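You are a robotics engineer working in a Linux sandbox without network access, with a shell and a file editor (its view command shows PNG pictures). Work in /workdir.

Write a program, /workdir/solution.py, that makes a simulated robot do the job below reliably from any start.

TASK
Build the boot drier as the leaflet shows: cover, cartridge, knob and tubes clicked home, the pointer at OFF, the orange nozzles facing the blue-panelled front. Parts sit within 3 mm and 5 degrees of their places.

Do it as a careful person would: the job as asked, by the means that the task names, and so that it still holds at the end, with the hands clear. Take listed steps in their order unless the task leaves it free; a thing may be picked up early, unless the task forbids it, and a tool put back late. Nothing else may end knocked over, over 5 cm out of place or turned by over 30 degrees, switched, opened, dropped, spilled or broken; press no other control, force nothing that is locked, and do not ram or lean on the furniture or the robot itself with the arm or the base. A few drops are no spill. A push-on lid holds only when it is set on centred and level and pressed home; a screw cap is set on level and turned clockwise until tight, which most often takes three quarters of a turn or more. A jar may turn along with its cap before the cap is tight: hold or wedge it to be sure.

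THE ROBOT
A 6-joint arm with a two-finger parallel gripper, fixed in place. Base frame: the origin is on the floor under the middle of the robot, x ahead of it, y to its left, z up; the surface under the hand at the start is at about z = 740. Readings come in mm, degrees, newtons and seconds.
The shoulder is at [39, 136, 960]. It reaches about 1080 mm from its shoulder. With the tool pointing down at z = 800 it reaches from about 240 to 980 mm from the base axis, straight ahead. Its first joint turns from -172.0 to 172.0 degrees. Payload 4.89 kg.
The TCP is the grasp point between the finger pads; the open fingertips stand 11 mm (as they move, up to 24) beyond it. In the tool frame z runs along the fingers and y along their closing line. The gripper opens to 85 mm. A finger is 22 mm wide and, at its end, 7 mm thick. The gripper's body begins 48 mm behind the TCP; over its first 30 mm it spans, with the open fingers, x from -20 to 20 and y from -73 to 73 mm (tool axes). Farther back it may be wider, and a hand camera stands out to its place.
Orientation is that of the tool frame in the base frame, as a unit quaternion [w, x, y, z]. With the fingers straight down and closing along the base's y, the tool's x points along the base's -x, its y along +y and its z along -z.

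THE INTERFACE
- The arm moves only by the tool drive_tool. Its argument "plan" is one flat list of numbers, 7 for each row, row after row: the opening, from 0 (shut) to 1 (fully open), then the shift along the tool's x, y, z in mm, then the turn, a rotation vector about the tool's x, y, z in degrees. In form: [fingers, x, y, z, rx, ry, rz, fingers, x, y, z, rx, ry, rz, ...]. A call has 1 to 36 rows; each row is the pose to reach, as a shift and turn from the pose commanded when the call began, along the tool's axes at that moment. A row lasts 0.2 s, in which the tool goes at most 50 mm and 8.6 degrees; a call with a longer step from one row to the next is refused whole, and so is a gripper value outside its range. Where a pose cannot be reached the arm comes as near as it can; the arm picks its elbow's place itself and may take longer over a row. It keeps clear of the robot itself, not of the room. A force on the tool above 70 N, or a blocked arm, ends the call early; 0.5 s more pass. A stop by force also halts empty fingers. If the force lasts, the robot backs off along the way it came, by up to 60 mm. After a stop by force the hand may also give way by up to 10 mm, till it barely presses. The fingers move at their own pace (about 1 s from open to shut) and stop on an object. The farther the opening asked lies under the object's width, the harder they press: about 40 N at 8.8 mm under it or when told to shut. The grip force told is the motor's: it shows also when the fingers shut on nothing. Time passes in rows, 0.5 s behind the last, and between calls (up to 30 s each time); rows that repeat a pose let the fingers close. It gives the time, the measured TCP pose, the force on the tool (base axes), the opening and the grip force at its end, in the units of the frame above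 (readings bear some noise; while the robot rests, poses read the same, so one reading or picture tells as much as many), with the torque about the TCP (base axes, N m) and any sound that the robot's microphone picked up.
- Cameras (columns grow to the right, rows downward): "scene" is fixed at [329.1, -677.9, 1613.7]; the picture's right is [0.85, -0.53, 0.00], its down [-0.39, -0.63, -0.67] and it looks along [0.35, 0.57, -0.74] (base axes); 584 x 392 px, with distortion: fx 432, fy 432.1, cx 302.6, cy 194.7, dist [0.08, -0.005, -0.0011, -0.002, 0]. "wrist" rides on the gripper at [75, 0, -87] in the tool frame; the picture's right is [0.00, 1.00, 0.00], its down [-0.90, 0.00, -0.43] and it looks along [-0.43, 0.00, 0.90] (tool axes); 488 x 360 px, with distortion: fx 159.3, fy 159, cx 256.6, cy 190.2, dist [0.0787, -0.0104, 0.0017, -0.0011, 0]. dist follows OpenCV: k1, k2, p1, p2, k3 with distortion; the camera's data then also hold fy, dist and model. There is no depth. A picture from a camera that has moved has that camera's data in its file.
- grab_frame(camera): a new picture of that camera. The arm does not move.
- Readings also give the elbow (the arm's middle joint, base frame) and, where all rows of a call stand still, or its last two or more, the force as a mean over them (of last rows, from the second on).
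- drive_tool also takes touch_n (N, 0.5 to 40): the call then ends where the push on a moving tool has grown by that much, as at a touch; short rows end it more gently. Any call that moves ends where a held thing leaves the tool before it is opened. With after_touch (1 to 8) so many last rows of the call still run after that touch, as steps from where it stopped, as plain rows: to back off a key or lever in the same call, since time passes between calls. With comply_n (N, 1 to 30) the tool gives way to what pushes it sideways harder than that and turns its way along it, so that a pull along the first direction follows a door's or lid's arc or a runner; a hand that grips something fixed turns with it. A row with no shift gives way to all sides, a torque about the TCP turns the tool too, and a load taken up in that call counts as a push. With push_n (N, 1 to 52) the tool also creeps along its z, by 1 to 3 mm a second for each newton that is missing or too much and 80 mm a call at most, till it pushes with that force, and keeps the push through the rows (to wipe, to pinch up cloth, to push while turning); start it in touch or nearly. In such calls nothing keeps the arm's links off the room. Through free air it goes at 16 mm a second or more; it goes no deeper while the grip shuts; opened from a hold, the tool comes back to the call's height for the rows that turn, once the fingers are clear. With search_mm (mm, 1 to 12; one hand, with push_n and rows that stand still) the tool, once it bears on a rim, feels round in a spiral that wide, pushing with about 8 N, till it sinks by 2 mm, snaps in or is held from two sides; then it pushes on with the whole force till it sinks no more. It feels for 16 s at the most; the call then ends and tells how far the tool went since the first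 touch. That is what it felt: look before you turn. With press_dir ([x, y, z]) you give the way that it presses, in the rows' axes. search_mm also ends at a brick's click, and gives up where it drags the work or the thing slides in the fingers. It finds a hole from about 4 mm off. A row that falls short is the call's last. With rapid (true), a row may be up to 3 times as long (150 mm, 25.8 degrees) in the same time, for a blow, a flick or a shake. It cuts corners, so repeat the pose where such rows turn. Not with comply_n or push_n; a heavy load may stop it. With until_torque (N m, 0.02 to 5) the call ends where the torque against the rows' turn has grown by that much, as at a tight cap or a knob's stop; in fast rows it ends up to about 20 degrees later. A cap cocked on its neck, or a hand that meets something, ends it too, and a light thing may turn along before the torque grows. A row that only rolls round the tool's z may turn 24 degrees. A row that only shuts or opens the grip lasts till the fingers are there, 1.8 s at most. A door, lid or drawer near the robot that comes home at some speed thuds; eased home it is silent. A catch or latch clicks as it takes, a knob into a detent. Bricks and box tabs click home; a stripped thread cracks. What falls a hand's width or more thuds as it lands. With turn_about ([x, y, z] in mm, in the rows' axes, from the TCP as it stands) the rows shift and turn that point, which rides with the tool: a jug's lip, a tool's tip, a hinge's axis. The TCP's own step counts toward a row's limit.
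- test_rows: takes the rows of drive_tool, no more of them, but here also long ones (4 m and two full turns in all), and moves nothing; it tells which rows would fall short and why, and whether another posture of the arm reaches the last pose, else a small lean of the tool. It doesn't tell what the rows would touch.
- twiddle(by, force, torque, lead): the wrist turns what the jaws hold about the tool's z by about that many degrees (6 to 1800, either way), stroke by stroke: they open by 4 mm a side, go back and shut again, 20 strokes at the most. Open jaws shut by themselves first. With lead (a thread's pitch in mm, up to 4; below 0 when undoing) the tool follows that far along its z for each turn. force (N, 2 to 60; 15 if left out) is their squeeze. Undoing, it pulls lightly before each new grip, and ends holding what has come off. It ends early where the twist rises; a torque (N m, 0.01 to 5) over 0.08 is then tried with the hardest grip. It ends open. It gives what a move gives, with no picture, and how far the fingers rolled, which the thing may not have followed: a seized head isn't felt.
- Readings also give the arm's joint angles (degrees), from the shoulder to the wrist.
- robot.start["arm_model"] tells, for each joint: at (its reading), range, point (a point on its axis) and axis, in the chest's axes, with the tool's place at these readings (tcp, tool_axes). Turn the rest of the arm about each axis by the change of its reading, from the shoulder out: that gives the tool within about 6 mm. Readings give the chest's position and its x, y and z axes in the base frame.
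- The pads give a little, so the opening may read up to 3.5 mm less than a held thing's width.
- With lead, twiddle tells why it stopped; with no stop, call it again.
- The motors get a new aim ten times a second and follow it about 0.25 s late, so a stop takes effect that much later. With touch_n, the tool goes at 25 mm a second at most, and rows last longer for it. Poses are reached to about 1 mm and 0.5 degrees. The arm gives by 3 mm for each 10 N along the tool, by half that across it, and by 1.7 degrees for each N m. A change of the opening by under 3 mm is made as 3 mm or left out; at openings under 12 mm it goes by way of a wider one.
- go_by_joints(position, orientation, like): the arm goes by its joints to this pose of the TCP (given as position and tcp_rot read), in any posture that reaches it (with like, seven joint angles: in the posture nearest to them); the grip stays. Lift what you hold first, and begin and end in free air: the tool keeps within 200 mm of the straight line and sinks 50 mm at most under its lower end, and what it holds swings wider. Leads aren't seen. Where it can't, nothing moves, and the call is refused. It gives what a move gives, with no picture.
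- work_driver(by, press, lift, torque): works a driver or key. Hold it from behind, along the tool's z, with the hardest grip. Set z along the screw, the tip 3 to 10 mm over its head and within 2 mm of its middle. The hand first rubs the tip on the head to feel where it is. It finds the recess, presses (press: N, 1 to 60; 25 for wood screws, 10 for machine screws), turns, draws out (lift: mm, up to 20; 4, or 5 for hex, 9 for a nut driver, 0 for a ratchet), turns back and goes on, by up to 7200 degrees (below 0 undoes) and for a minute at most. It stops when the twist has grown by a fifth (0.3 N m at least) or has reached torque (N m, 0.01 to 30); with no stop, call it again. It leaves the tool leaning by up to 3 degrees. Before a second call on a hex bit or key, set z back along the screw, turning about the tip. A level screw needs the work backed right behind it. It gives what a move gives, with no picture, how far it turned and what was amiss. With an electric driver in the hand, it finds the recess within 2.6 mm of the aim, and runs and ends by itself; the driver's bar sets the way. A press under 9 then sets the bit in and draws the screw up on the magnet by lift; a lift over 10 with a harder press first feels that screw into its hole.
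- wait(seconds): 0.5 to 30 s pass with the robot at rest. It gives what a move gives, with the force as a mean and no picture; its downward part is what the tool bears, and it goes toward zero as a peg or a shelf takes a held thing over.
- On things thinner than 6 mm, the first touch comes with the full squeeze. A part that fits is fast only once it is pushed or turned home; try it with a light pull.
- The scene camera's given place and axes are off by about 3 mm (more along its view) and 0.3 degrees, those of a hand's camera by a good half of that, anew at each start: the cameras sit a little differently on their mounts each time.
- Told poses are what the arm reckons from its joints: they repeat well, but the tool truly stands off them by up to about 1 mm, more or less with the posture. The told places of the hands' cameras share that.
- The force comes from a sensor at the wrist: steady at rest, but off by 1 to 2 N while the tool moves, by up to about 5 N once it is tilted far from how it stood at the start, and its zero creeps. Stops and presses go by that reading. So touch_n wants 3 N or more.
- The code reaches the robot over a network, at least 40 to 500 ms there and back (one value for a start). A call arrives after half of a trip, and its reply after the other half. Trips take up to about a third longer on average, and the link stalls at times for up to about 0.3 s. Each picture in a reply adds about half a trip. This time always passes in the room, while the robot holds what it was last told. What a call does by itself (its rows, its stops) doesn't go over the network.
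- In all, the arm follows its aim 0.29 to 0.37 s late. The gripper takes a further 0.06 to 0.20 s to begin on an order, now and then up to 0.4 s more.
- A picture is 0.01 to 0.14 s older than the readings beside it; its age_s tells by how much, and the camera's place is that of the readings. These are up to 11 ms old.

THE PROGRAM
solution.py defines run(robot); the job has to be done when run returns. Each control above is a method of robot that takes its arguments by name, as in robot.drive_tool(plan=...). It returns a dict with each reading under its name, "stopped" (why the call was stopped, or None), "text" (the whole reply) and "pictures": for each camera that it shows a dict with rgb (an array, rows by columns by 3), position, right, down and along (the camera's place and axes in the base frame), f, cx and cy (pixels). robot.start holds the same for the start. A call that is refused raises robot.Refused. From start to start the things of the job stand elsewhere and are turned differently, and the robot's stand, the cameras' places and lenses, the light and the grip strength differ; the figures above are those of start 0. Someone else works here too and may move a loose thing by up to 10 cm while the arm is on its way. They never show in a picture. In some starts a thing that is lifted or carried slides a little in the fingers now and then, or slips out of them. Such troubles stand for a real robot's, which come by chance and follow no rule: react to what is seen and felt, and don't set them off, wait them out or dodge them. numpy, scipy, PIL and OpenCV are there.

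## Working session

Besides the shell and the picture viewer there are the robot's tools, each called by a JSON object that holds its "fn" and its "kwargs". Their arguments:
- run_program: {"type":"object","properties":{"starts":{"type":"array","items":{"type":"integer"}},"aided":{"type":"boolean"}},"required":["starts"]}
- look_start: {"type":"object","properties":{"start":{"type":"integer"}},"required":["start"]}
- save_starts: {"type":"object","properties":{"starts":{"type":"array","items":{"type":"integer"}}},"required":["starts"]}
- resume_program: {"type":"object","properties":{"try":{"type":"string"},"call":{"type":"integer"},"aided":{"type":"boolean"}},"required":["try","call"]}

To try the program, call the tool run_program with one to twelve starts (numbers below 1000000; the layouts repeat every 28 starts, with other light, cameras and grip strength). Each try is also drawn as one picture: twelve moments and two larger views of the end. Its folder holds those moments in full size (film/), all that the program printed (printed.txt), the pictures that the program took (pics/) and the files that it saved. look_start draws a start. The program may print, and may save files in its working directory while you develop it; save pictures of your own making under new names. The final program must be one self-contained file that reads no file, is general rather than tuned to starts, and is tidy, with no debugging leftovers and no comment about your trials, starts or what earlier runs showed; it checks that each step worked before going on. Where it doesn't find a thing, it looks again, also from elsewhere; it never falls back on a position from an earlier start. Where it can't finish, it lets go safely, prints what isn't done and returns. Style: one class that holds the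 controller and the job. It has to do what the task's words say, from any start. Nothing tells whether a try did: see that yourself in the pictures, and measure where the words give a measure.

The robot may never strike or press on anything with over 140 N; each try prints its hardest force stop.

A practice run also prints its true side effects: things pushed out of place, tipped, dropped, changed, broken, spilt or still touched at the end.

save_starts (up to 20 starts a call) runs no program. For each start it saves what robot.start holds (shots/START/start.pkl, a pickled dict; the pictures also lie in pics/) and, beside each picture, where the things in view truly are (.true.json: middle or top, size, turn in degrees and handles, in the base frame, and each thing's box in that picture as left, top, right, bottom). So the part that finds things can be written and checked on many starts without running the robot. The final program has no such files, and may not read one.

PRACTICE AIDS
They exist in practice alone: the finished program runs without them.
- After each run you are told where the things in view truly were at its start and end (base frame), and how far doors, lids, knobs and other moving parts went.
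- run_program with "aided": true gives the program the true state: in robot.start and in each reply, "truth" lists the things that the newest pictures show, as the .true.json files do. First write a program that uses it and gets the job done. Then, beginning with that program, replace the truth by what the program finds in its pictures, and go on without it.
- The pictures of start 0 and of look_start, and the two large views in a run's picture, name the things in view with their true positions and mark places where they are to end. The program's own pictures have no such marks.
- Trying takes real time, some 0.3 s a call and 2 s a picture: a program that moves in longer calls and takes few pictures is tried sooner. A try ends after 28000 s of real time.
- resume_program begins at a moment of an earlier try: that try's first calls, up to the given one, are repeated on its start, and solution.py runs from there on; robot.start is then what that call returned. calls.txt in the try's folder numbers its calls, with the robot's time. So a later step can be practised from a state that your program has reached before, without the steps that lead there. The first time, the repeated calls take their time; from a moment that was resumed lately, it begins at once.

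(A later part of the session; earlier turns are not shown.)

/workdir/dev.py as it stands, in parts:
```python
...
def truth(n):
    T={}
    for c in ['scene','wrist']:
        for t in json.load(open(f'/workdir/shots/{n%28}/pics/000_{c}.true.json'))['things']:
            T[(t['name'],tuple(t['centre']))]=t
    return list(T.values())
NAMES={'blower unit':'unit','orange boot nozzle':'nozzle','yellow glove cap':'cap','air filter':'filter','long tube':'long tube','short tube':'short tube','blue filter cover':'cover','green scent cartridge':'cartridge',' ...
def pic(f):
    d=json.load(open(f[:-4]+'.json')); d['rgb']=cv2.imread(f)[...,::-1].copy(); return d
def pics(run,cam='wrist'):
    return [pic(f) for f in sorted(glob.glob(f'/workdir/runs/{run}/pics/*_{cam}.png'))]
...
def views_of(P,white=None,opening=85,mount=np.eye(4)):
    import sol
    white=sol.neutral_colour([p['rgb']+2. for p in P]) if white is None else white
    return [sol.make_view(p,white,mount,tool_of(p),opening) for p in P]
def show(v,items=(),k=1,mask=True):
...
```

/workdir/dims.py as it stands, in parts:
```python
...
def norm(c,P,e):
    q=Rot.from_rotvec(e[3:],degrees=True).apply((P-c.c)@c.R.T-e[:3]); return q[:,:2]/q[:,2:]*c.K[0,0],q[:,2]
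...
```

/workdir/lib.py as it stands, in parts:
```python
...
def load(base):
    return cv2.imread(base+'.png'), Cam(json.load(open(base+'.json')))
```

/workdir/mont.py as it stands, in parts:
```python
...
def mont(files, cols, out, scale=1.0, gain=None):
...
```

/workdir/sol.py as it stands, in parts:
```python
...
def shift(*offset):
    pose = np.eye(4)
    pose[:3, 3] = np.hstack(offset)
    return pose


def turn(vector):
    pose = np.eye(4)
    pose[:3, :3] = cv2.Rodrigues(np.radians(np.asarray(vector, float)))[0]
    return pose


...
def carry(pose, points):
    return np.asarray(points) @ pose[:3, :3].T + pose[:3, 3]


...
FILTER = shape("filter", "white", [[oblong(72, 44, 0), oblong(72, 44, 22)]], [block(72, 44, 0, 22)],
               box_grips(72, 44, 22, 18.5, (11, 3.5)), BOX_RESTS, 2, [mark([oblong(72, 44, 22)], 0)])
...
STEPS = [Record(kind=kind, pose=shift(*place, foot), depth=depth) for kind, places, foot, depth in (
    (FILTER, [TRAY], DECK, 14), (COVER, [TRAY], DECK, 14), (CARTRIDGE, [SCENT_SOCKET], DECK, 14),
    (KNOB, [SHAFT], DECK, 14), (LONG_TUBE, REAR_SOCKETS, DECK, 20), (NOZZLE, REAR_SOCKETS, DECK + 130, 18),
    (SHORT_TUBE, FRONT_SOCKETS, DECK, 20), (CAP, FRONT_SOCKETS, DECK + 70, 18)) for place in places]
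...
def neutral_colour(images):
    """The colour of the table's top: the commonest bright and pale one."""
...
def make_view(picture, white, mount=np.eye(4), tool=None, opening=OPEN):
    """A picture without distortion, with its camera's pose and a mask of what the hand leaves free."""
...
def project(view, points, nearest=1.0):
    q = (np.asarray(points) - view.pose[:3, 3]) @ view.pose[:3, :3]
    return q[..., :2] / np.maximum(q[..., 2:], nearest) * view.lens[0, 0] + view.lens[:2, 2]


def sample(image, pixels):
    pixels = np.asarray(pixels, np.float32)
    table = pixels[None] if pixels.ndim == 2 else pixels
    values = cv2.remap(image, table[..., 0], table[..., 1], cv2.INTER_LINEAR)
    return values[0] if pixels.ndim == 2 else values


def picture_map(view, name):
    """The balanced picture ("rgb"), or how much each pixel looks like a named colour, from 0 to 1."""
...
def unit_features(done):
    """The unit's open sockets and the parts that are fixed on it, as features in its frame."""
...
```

```bash
cd /workdir; cat >> dev.py <<'E'
def load_run(run):
    """list of records (index 1..) with view and the state at each look"""
    import sol
    L=pickle.load(open(f'/workdir/runs/{run}/pics.pkl','rb')); F=sorted(glob.glob(f'/workdir/runs/{run}/pics/*_wrist.png'))
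    K={k.name:k for k in (sol.FILTER,sol.COVER,sol.CARTRIDGE,sol.KNOB,sol.CAP,sol.LONG_TUBE,sol.SHORT_TUBE,sol.NOZZLE)}
    white=L[-1]['white']; mount=L[-1]['mount']
    def get(i):
        d=sol.Record(**L[i-1]); d.view=sol.make_view(pic(F[i]),white,mount,d.tool,np.clip(d.width,0,85))
        d.loose=[sol.Record(kind=K[n],pose=p,views=[]) for n,p in d.loose]
        if d.held: d.held=sol.Record(kind=K[d.held[0]],in_hand=d.held[1])
        d.things=[(p.kind.features,p.pose) for p in d.loose]+([(d.held.kind.features,d.tool@d.held.in_hand)] if d.held else [])
        if d.unit is not None: d.things.append((sol.unit_features(sol.STEPS[:d.done]),d.unit))
        return d
    return get
def crop(v,items,point,half=60,k=3):
    import sol
    I=show(v,items,k,False); c=(sol.project(v,np.array(point,float))+.5)*k-.5
    return cv2.getRectSubPix(I,(2*half*k,2*half*k),(float(c[0]),float(c[1])))
def true_of(d,name):
    return [t for t in d.truth if NAMES.get(t['name'])==name]
E
cat > t16.py <<'E'
from sol import *; from dev import *; from mont import mont
g=load_run('013_start18'); out=[]
for i in (13,14,15,71):
    d=g(i); out.append(crop(d.view,[],(559,-256,830),66))
for i in (78,79,80,81):
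    d=g(i); out.append(crop(d.view,d.things,true_of(d,'cartridge')[0]['centre'],50,4))
for i in (78,79,80,81):
    d=g(i); d.view.maps['rgb']=np.dstack([picture_map(d.view,'green')]*3); out.append(crop(d.view,[],true_of(d,'cartridge')[0]['centre'],50,4))
mont(out,4,'tmp/m.png')
E
python t16.py
```

```text
(no output)
```

View /workdir/tmp/m.png

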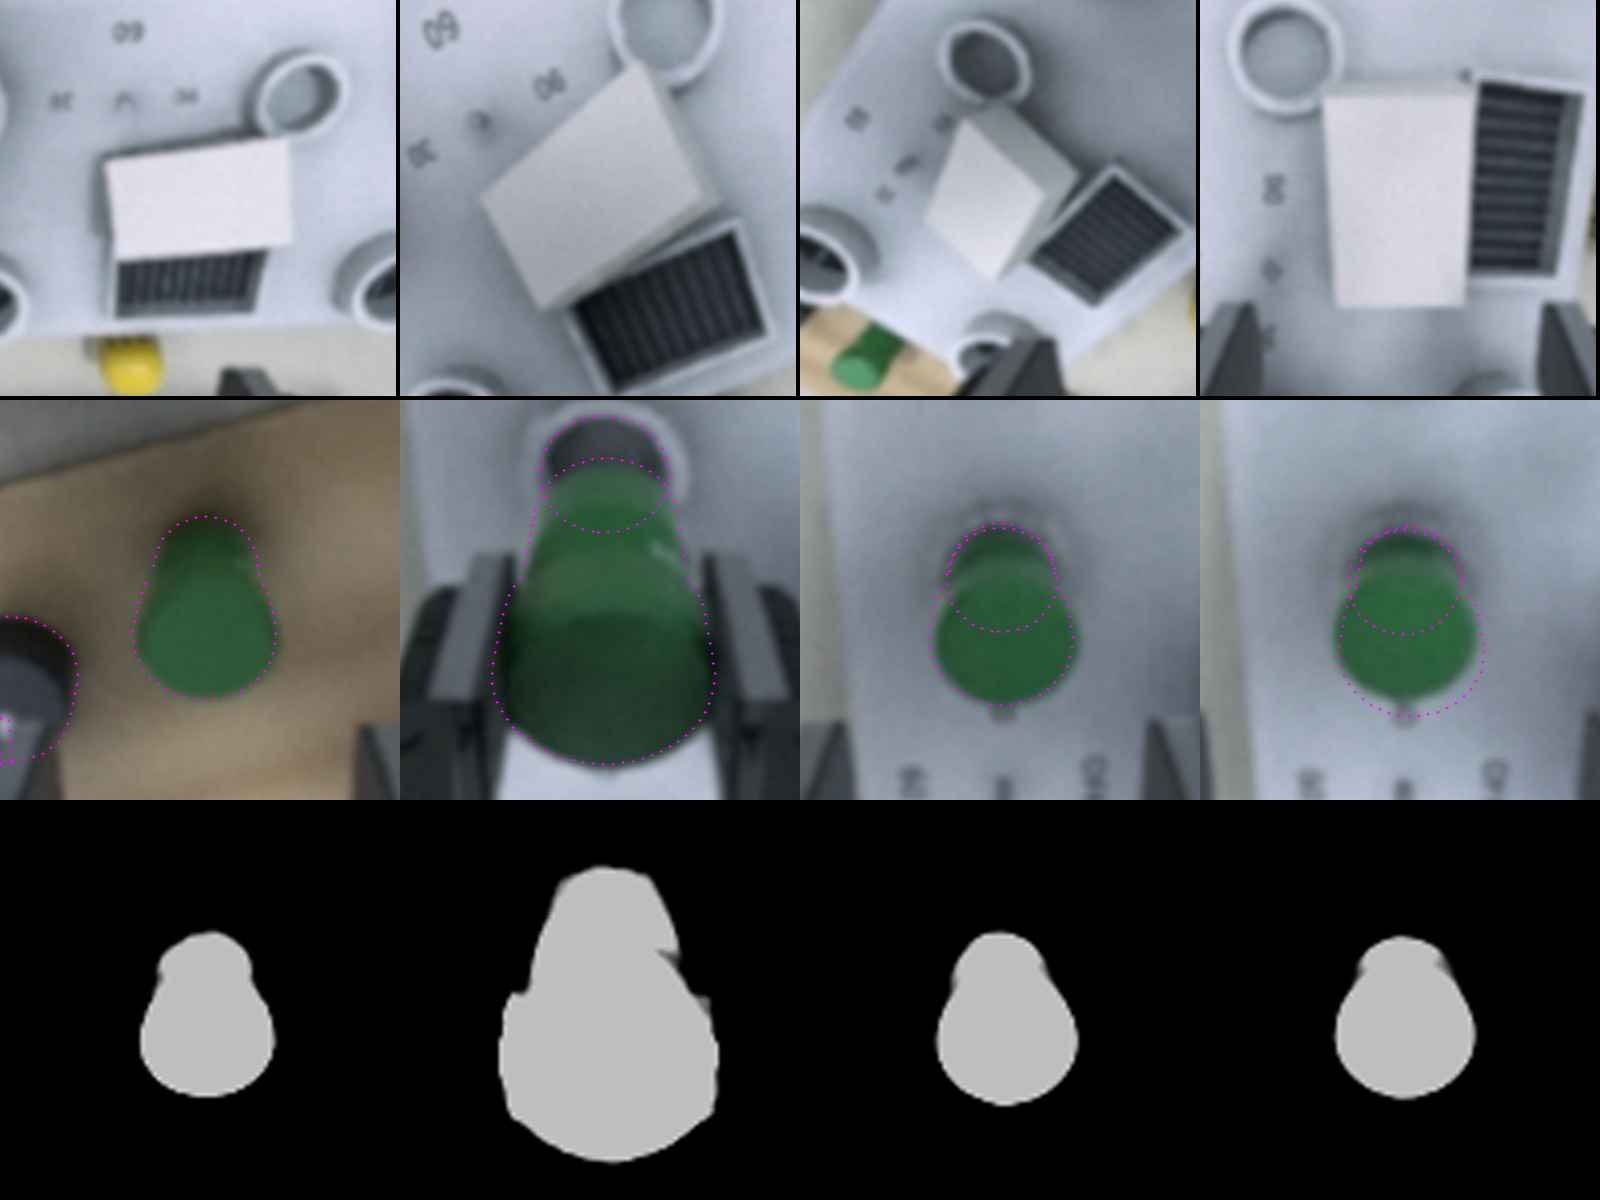

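```bash
cd /workdir
cat > t17.py <<'E'
from sol import *; from dev import *; from mont import mont
np.set_printoptions(precision=3,suppress=True,linewidth=150)
g=load_run('013_start18'); out=[]
def spec(v,pose,z):
    x=np.arange(-32,32,.25); pts=np.dstack([*np.meshgrid(x,np.arange(-17,17.1,1)),np.full((35,len(x)),z)])
    I=np.log(sample(picture_map(v,'rgb').astype(np.float32),project(v,carry(pose,pts)))); p=I.mean((0,2)); p-=ndimage.gaussian_filter1d(p,10)
    per=np.arange(3,6,.05); A=np.abs(np.exp(2j*np.pi*x/per[:,None])@(p*np.hanning(len(x))))/len(x)*4
    M=np.median(I.reshape(-1,3),0)
    print('period',per[A.argmax()].round(2),'amp',A.max().round(4),'median',np.median(A).round(4),'dist',np.linalg.norm(v.pose[:3,3]-pose[:3,3]).round(),'tint',(M[0]-M[1]).round(3),(M[2]-M[1]).round(3),M[1].round(2))
for i in (12,71,72,73,74):
    d=g(i); p=d.tool@d.held.in_hand if d.held else [p for p in d.loose if p.kind is FILTER][0].pose
    print(i,end=' '); spec(d.view,p,22)
P=pics('007_start1'); V=views_of(P[18:31],neutral_colour([p['rgb']+2. for p in P[1:18]]),mount=shift(-2.1,-.7,-.2))
for i in (6,7): spec(V[i],shift(296,-812,740)@turn(Z*111),22)
for run,idx in (('013_start18',(9,10,11,13,14,15,71)),):
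  for i in idx:
    d=g(i); U=g(12).unit; pts=carry(U,[(x,y,66) for x in (-140,-70,70,140) for y in (-84,0,84)]); v=d.view
    ok=sample(v.free,project(v,pts))>0; L=np.log(sample(cv2.GaussianBlur(picture_map(v,'rgb').astype(np.float32),(0,0),1.5),project(v,pts[ok])))
    print(i,'unit red',np.percentile(L[:,0]-L[:,1],(10,50,90)),'blue',np.percentile(L[:,2]-L[:,1],(10,50,90)))
for n in (0,12,22,26):
    V=views_of(pics(f'010_start{n}')[1:12]); t=[t for t in truth(n) if t['name']=='blower unit'][0]; U=shift(*t['centre'][:2],740)@turn(Z*t['yaw']); A=[]
    for v in V:
        pts=carry(U,[(x,y,66) for x in (-140,-70,70,140) for y in (-84,0,84)]); ok=sample(v.free,project(v,pts))>0
        if ok.any(): A.append(np.log(sample(cv2.GaussianBlur(picture_map(v,'rgb').astype(np.float32),(0,0),1.5),project(v,pts[ok]))))
    L=np.vstack(A); print(n,'unit red',np.percentile(L[:,0]-L[:,1],(10,50,90)),'blue',np.percentile(L[:,2]-L[:,1],(10,50,90)))
E
python t17.py
```

```text
12 period 4.5 amp 0.0187 median 0.0045 dist 209.0 tint -0.05 0.048 -0.33
71 period 3.45 amp 0.0003 median 0.0001 dist 209.0 tint -0.001 0.051 0.11
72 period 5.1 amp 0.0009 median 0.0006 dist 146.0 tint -0.048 0.037 -0.33
73 period 5.25 amp 0.0015 median 0.0008 dist 148.0 tint -0.05 0.034 -0.36
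74 period 5.7 amp 0.0007 median 0.0004 dist 211.0 tint -0.033 0.041 -0.08
period 4.6 amp 0.127 median 0.0128 dist 157.0 tint -0.03 0.047 -0.38
period 4.75 amp 0.0294 median 0.0038 dist 158.0 tint -0.028 0.038 -0.48
9 unit red [-0.069 -0.025 -0.02 ] blue [0.057 0.08  0.088]
10 unit red [-0.053 -0.028 -0.014] blue [0.062 0.08  0.084]
11 unit red [-0.063 -0.028 -0.018] blue [0.075 0.08  0.085]
13 unit red [-0.063 -0.026 -0.016] blue [0.053 0.078 0.083]
14 unit red [-0.062 -0.038 -0.028] blue [0.07  0.079 0.085]
15 unit red [-0.071 -0.038 -0.021] blue [0.052 0.077 0.087]
71 unit red [-0.053 -0.024 -0.01 ] blue [0.059 0.08  0.083]
0 unit red [-0.056 -0.028 -0.019] blue [0.053 0.083 0.089]
12 unit red [-0.048 -0.025 -0.018] blue [0.055 0.078 0.083]
22 unit red [-0.042 -0.024 -0.015] blue [0.031 0.066 0.07 ]
26 unit red [-0.056 -0.027 -0.018] blue [0.075 0.087 0.093]
```

```bash
cd /workdir && ls && wc -l src/*.py && cat build.sh
```

```text
base.py
build.sh
dev.py
dims.py
lib.py
mont.py
pics
runs
shots
sol.py
solution.py
src
start0
t1.py
t10.py
t11.py
t12.py
t13.py
t14.py
t15.py
t16.py
t17.py
t2.py
t3.py
t4.py
t5.py
t6.py
t7.py
t8.py
t9.py
tmp
  248 src/1_shapes.py
  418 src/2_vision.py
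   80 src/3_arm.py
  526 src/4_job.py
   82 src/9_debug.py
 1354 total
#!/bin/bash
# ./build.sh [final]  -> solution.py (with the debug layer unless final) and sol.py (never with it)
cd /workdir && cat src/[0-8]_*.py > sol.py && if [ "$1" = final ]; then cp sol.py solution.py; else cat sol.py src/9_debug.py > solution.py; fi
```

```bash
cd /workdir && cat src/1_shapes.py
```

```text
"""Builds the boot drier: filter, cover, cartridge, knob, long tubes, nozzles, short tubes, caps.

Everything is found in the hand camera's pictures by fitting the parts' known shapes to them.
Lengths are in mm, angles in degrees, poses are 4 x 4 matrices in the robot's base frame.
"""
from types import SimpleNamespace as Record

import cv2
import numpy as np
from scipy import ndimage
from scipy.spatial import cKDTree
from scipy.spatial.transform import Rotation

X, Y, Z = np.eye(3)


# ---------------------------------------------------------------- poses and solids

def shift(*offset):
    pose = np.eye(4)
    pose[:3, 3] = np.hstack(offset)
    return pose


def turn(vector):
    pose = np.eye(4)
    pose[:3, :3] = cv2.Rodrigues(np.radians(np.asarray(vector, float)))[0]
    return pose


def inverse(pose):
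    return np.linalg.inv(pose)


def carry(pose, points):
    return np.asarray(points) @ pose[:3, :3].T + pose[:3, 3]


def rotation_of(pose):
    return Rotation.from_matrix(pose[..., :3, :3]).as_rotvec(degrees=True)


def angle_between(a, b):
    return np.degrees(np.arccos(np.clip(np.dot(a, b) / np.linalg.norm(a) / np.linalg.norm(b), -1, 1)))


def heading(vector):
    return np.degrees(np.arctan2(vector[1], vector[0]))


def wrap(angle):
    return (angle + 180) % 360 - 180


def ring(radius, z, x=0.0, y=0.0):
    a = np.arange(40) * np.pi / 20
    return np.c_[x + radius * np.cos(a), y + radius * np.sin(a), np.full(len(a), z)]


def oblong(length, width, z, x=0.0, y=0.0):
    return np.array([[x + i * length / 2, y + j * width / 2, z] for i in (-1, 1) for j in (-1, 1)])


def drum(radius, z0, z1, x=0.0, y=0.0):
    return Record(pose=shift(x, y, (z0 + z1) / 2), half=np.array([radius, (z1 - z0) / 2]))


def block(length, width, z0, z1, x=0.0, y=0.0):
    return Record(pose=shift(x, y, (z0 + z1) / 2), half=np.array([length, width, z1 - z0]) / 2)


def placed(solids, pose):
    return [Record(pose=pose @ s.pose, half=s.half) for s in solids]


def distance_to(solids, points):
    """Signed distance from each point to the nearest of the solids."""
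    points = np.asarray(points, float)
    flat = points.reshape(-1, 3)
    nearest = np.full(len(flat), 1e3)
    for solid in solids:
        q = (flat - solid.pose[:3, 3]) @ solid.pose[:3, :3]
        if len(solid.half) == 2:
            q = np.c_[np.hypot(q[:, 0], q[:, 1]), q[:, 2]]
        q = (np.abs(q) - solid.half).T
        nearest = np.minimum(nearest, np.sqrt((np.maximum(q, 0) ** 2).sum(0)) + np.minimum(q.max(0), 0))
    return nearest.reshape(points.shape[:-1])


# ---------------------------------------------------------------- the hand

OPEN = 85.0
PLAY = 16.0


def fingertip(opening):
    """How far the fingertips stand beyond the TCP."""
    return 57.15 * np.sqrt(1 - ((opening / 2 - 5) / 57.15) ** 2) - 31.9


def hand_outline(opening):
    """Convex pieces that cover what the hand's camera sees of the hand."""
    y, z = opening / 2, fingertip(opening)
    pad = [(y, z), (y + 8, z), (y, z - 40), (y + 15, z - 40), (y + 14, z - 18)]
    follower = [(y, z - 37), (y + 15, z - 36), (y + 27, z - 42), (y + 40, z - 75), (y, z - 55)]
    link = [(y - 1, z - 46), (y + 14, z - 42), (y + 42, z - 72), (y + 42, -95), (5, -95), (5, -80)]
    pieces = [np.array([(x, side * b, c) for b, c in profile for x in (-half, half)], float)
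              for profile, half in ((pad, 11.5), (follower, 14), (link, 20)) for side in (-1, 1)]
    return pieces + [np.vstack([oblong(60, 76, -58), oblong(78, 80, -95)])]


def hand_balls(opening):
    """Balls (x, y, z, radius) that fill the hand and wrist; the finger pads come first."""
    y, z = min(opening, OPEN) / 2, fingertip(min(opening, OPEN))
    balls = [(x, side * (y + 3.5), z - depth, 3.5)
             for depth in (3.5, 12, 22, 32) for x in (-8, 0, 8) for side in (-1, 1)]
    for side in (-1, 1):
        for x in (-7, 7):
            balls += [(x, side * (y + 7.5), z - 22, 6), (x, side * (y + 9), z - 34, 7),
                      (x, side * (y + 20), z - 49, 10), (x, side * (y + 26), z - 66, 10)]
        for x in (-12, 12):
            balls += [(x, side * (12.7 + k * (y - 5)), -81 + k * (z + 32), 8) for k in (0.3, 0.65, 1)]
        balls += [(0, side * (y / 2 + 32), -76, 21), (0, side * 24, -86, 24)]
    balls += [(0, 0, depth, 40) for depth in (-100, -135, -165, -200)] + [(0, 0, -74, 24)]
    balls += [(0, 0, -245, 52), (0, 0, -280, 48), (-44, 0, -95, 17), (-44, 0, -120, 17),
              (55, 0, -122, 14), (82, -12, -102, 22), (82, 12, -102, 22)]
    return np.array(balls, float)


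PAD_BALLS = 24


# ---------------------------------------------------------------- the kit

ALL_ROUND = range(0, 360, 15)


def outline(pieces, colour):
    """The edge of a thing of this colour that is made of these convex pieces."""
    return Record(hulls=[np.vstack(p) for p in pieces], window=False, colour=colour, sign=0, facing=None)


def mark(hulls, sign, facing=Z):
    """The edge of a dark (sign 1) or bright (sign -1) patch, seen through all of the hulls."""
    return Record(hulls=hulls, window=True, colour=None, sign=sign, facing=facing)


def grips(centres, width, reaches, spins=(0,), flat=np.eye(4), worth=0.0):
    """Grips that close along y through the centres and come from any side round that line."""
    leans = [0, 10, 20, 30, 38, 45, 52, 60, 75, 90, 105, 120, 135, 150, 165]
    return [Record(pose=shift(centre) @ flat @ turn(Z * spin) @ turn(Y * (180 + lean))
                   @ shift(0, 0, reach - fingertip(width)),
                   width=width, cost=worth + 1.5 * i + 0.5 * (reaches[0] - reach))
            for i, centre in enumerate(centres) for reach in reaches for spin in spins
            for lean in leans + [180] + [-a for a in leans[1:]]]


def shape(name, colour, pieces, solids, holds, rests, spins, marks=(), clicks=False, press_width=0.0):
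    points = np.vstack([np.vstack(p) for p in pieces])
    low, high = points.min(0), points.max(0)
    grid = np.mgrid[[slice(a - 15, b + 15, 3) for a, b in zip(low, high)]].reshape(3, -1).T
    grid = np.random.default_rng(0).permutation(grid)
    depth = distance_to(solids, grid)
    core = grid[(depth < -3) & (depth > -9)][:70]
    usable = [g for g in holds if distance_to(solids, carry(g.pose, hand_balls(g.width)[PAD_BALLS:, :3])).min() > 4
              and distance_to(solids, carry(g.pose, hand_balls(g.width + PLAY)[:PAD_BALLS, :3])).min() > 6]
    presses = [shift(0, 0, high[2]) @ turn(Z * spin) @ turn(Y * (180 + lean))
               @ shift(10 * np.sign(lean), 0, -fingertip(press_width))
               for spin in ALL_ROUND for lean in (0, 10, -10, 20, -20, 30, -30)]
    return Record(name=name, colour=colour, points=points, solids=solids, height=high[2], core=core,
                  middle=(low + high) / 2, shell=grid[(depth > 7) & (depth < 14)][:110], grips=usable,
                  features=[outline(pieces, colour), *marks], rests=[turn(r) for r in rests],
                  symmetries=np.array([turn(Z * a) for a in np.arange(spins) * 360 / spins]),
                  clicks=clicks, presses=np.array(presses), press_width=press_width)


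ROUND_RESTS = ([0, 0, 0], [0, 90, 0], [0, 180, 0])
BOX_RESTS = ([0, 0, 0], [0, 180, 0], [0, 90, 0], [90, 0, 0])


def tube_shape(name, length):
    neck = length - 18
    return shape(name, "dark", [[ring(19, 0), ring(19, neck)], [ring(16, neck), ring(16, length)]],
                 [drum(19, 0, neck), drum(16, neck, length)],
                 grips([Z * (neck - 11), Z * (length / 2 - 10), Z * 12], 38, (11,)), ROUND_RESTS, 24,
                 [mark([ring(13.1, length)], 1)], clicks=True, press_width=22.0)


def nozzle_shape():
    stations = [(20.5, 0, 0, 0), (20.3, 0, 31, 7), (20.3, -7.2, 45, 30), (18.3, -20.4, 56.2, 58),
                (12.9, -51.7, 68.0, 74)]
    rings = [carry(shift(0, y, z) @ turn(X * a), ring(r, 0)) for r, y, z, a in stations]
    solids = []
    for (r0, y0, z0, _), (r1, y1, z1, _) in zip(stations, stations[1:]):
        pose = shift(0, y0, z0) @ turn(X * np.degrees(np.arctan2(y0 - y1, z1 - z0)))
        solids += placed([drum((r0 + r1) / 2, -4 * (z0 > 0), np.hypot(y1 - y0, z1 - z0))], pose)
    holds = (grips([Z * 32, Z * 20], 41, (10,), (90, 270))
             + grips([Z * 9], 41, (9,), (0, 180), worth=4.0))
    return shape("nozzle", "orange", list(zip(rings, rings[1:])), solids, holds,
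                 ([0, 0, 0], [0, 90, 0], [0, -90, 0]), 1)


def box_grips(length, width, height, level, reaches):
    ends = [[0, 0, level], [0, 0, height / 2]] + [[s * (length / 2 - 14), 0, height / 2] for s in (-1, 1)]
    holds = grips(ends, width, reaches, (0, 180))
    holds += grips([[0, s * (width / 2 - 14), height / 2] for s in (-1, 1)], height, reaches[:1], (0, 180),
                   turn(X * 90), worth=4.0)
    if length < OPEN - 10:
        holds += grips(ends[:2], length, reaches, (90, 270), worth=3.0)
    return holds


FILTER = shape("filter", "white", [[oblong(72, 44, 0), oblong(72, 44, 22)]], [block(72, 44, 0, 22)],
               box_grips(72, 44, 22, 18.5, (11, 3.5)), BOX_RESTS, 2, [mark([oblong(72, 44, 22)], 0)])
COVER = shape("cover", "blue", [[oblong(86, 58, 0), oblong(86, 58, 28)]], [block(86, 58, 0, 28)],
              box_grips(86, 58, 28, 18, (10,)), BOX_RESTS, 2,
              [mark([oblong(3.5, 38, 28, x)], 1) for x in (-30, 0, 30)], clicks=True)
CARTRIDGE = shape("cartridge", "green", [[ring(14, 0), ring(14, 34)], [ring(15.8, 34), ring(15.8, 46)]],
                  [drum(14, 0, 34), drum(16, 34, 46)],
                  grips([Z * 40], 32, (16, 8)) + grips([Z * 14], 28, (10, 6), worth=5.0),
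                  ([0, 0, 0], [0, 87, 0], [0, 180, 0]), 24, clicks=True)
KNOB = shape("knob", "dark", [[ring(17.8, 0), ring(17.8, 18.8)]], [drum(18, 0, 20)],
             grips([Z * 11], 36, (7, 2), ALL_ROUND), ROUND_RESTS, 1,
             [mark([oblong(3.3, 15.5, 20.4, 0, 9.75)], -1)], clicks=True)
CAP = shape("cap", "yellow", [[ring(20.4, 0), ring(20.4, 39.6), ring(18.2, 47), ring(13.5, 53), ring(9, 55)]],
            [drum(20.5, 0, 44), drum(15, 44, 55)], grips([Z * 29, Z * 12], 41, (11,)), ROUND_RESTS, 24)
LONG_TUBE = tube_shape("long tube", 148)
SHORT_TUBE = tube_shape("short tube", 88)
NOZZLE = nozzle_shape()

# The blower unit's frame: the origin lies on the table under its middle, y points to its back.
DECK = 66.0
BOARD = 8.0
TRAY, SCENT_SOCKET, SHAFT = (0, 45), (-36, -45), (36, -45)
REAR_SOCKETS = ((-105, 52), (105, 52))
FRONT_SOCKETS = ((-112, -50), (112, -50))
UNIT_SOLIDS = ([block(300, 186, 0, DECK), block(80, 52, DECK, 80, *TRAY), drum(18.5, DECK, 80, *SCENT_SOCKET),
                drum(3, DECK, 79, *SHAFT)] + [drum(24.5, DECK, 86, *s) for s in REAR_SOCKETS + FRONT_SOCKETS])
OPENINGS = {s: mark([ring(19.1, DECK, *s), ring(19.3, 84.7, *s)], 1) for s in REAR_SOCKETS + FRONT_SOCKETS}
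OPENINGS[TRAY] = mark([oblong(72.8, 44.8, DECK, *TRAY), oblong(73, 45, 78.7, *TRAY)], 1)
OPENINGS[SCENT_SOCKET] = mark([ring(14.2, 78.8, *SCENT_SOCKET)], 1)

# The leaflet's steps: the part, where it goes, the height of its foot there, and how deep it is plugged in.
STEPS = [Record(kind=kind, pose=shift(*place, foot), depth=depth) for kind, places, foot, depth in (
    (FILTER, [TRAY], DECK, 14), (COVER, [TRAY], DECK, 14), (CARTRIDGE, [SCENT_SOCKET], DECK, 14),
    (KNOB, [SHAFT], DECK, 14), (LONG_TUBE, REAR_SOCKETS, DECK, 20), (NOZZLE, REAR_SOCKETS, DECK + 130, 18),
    (SHORT_TUBE, FRONT_SOCKETS, DECK, 20), (CAP, FRONT_SOCKETS, DECK + 70, 18)) for place in places]
```

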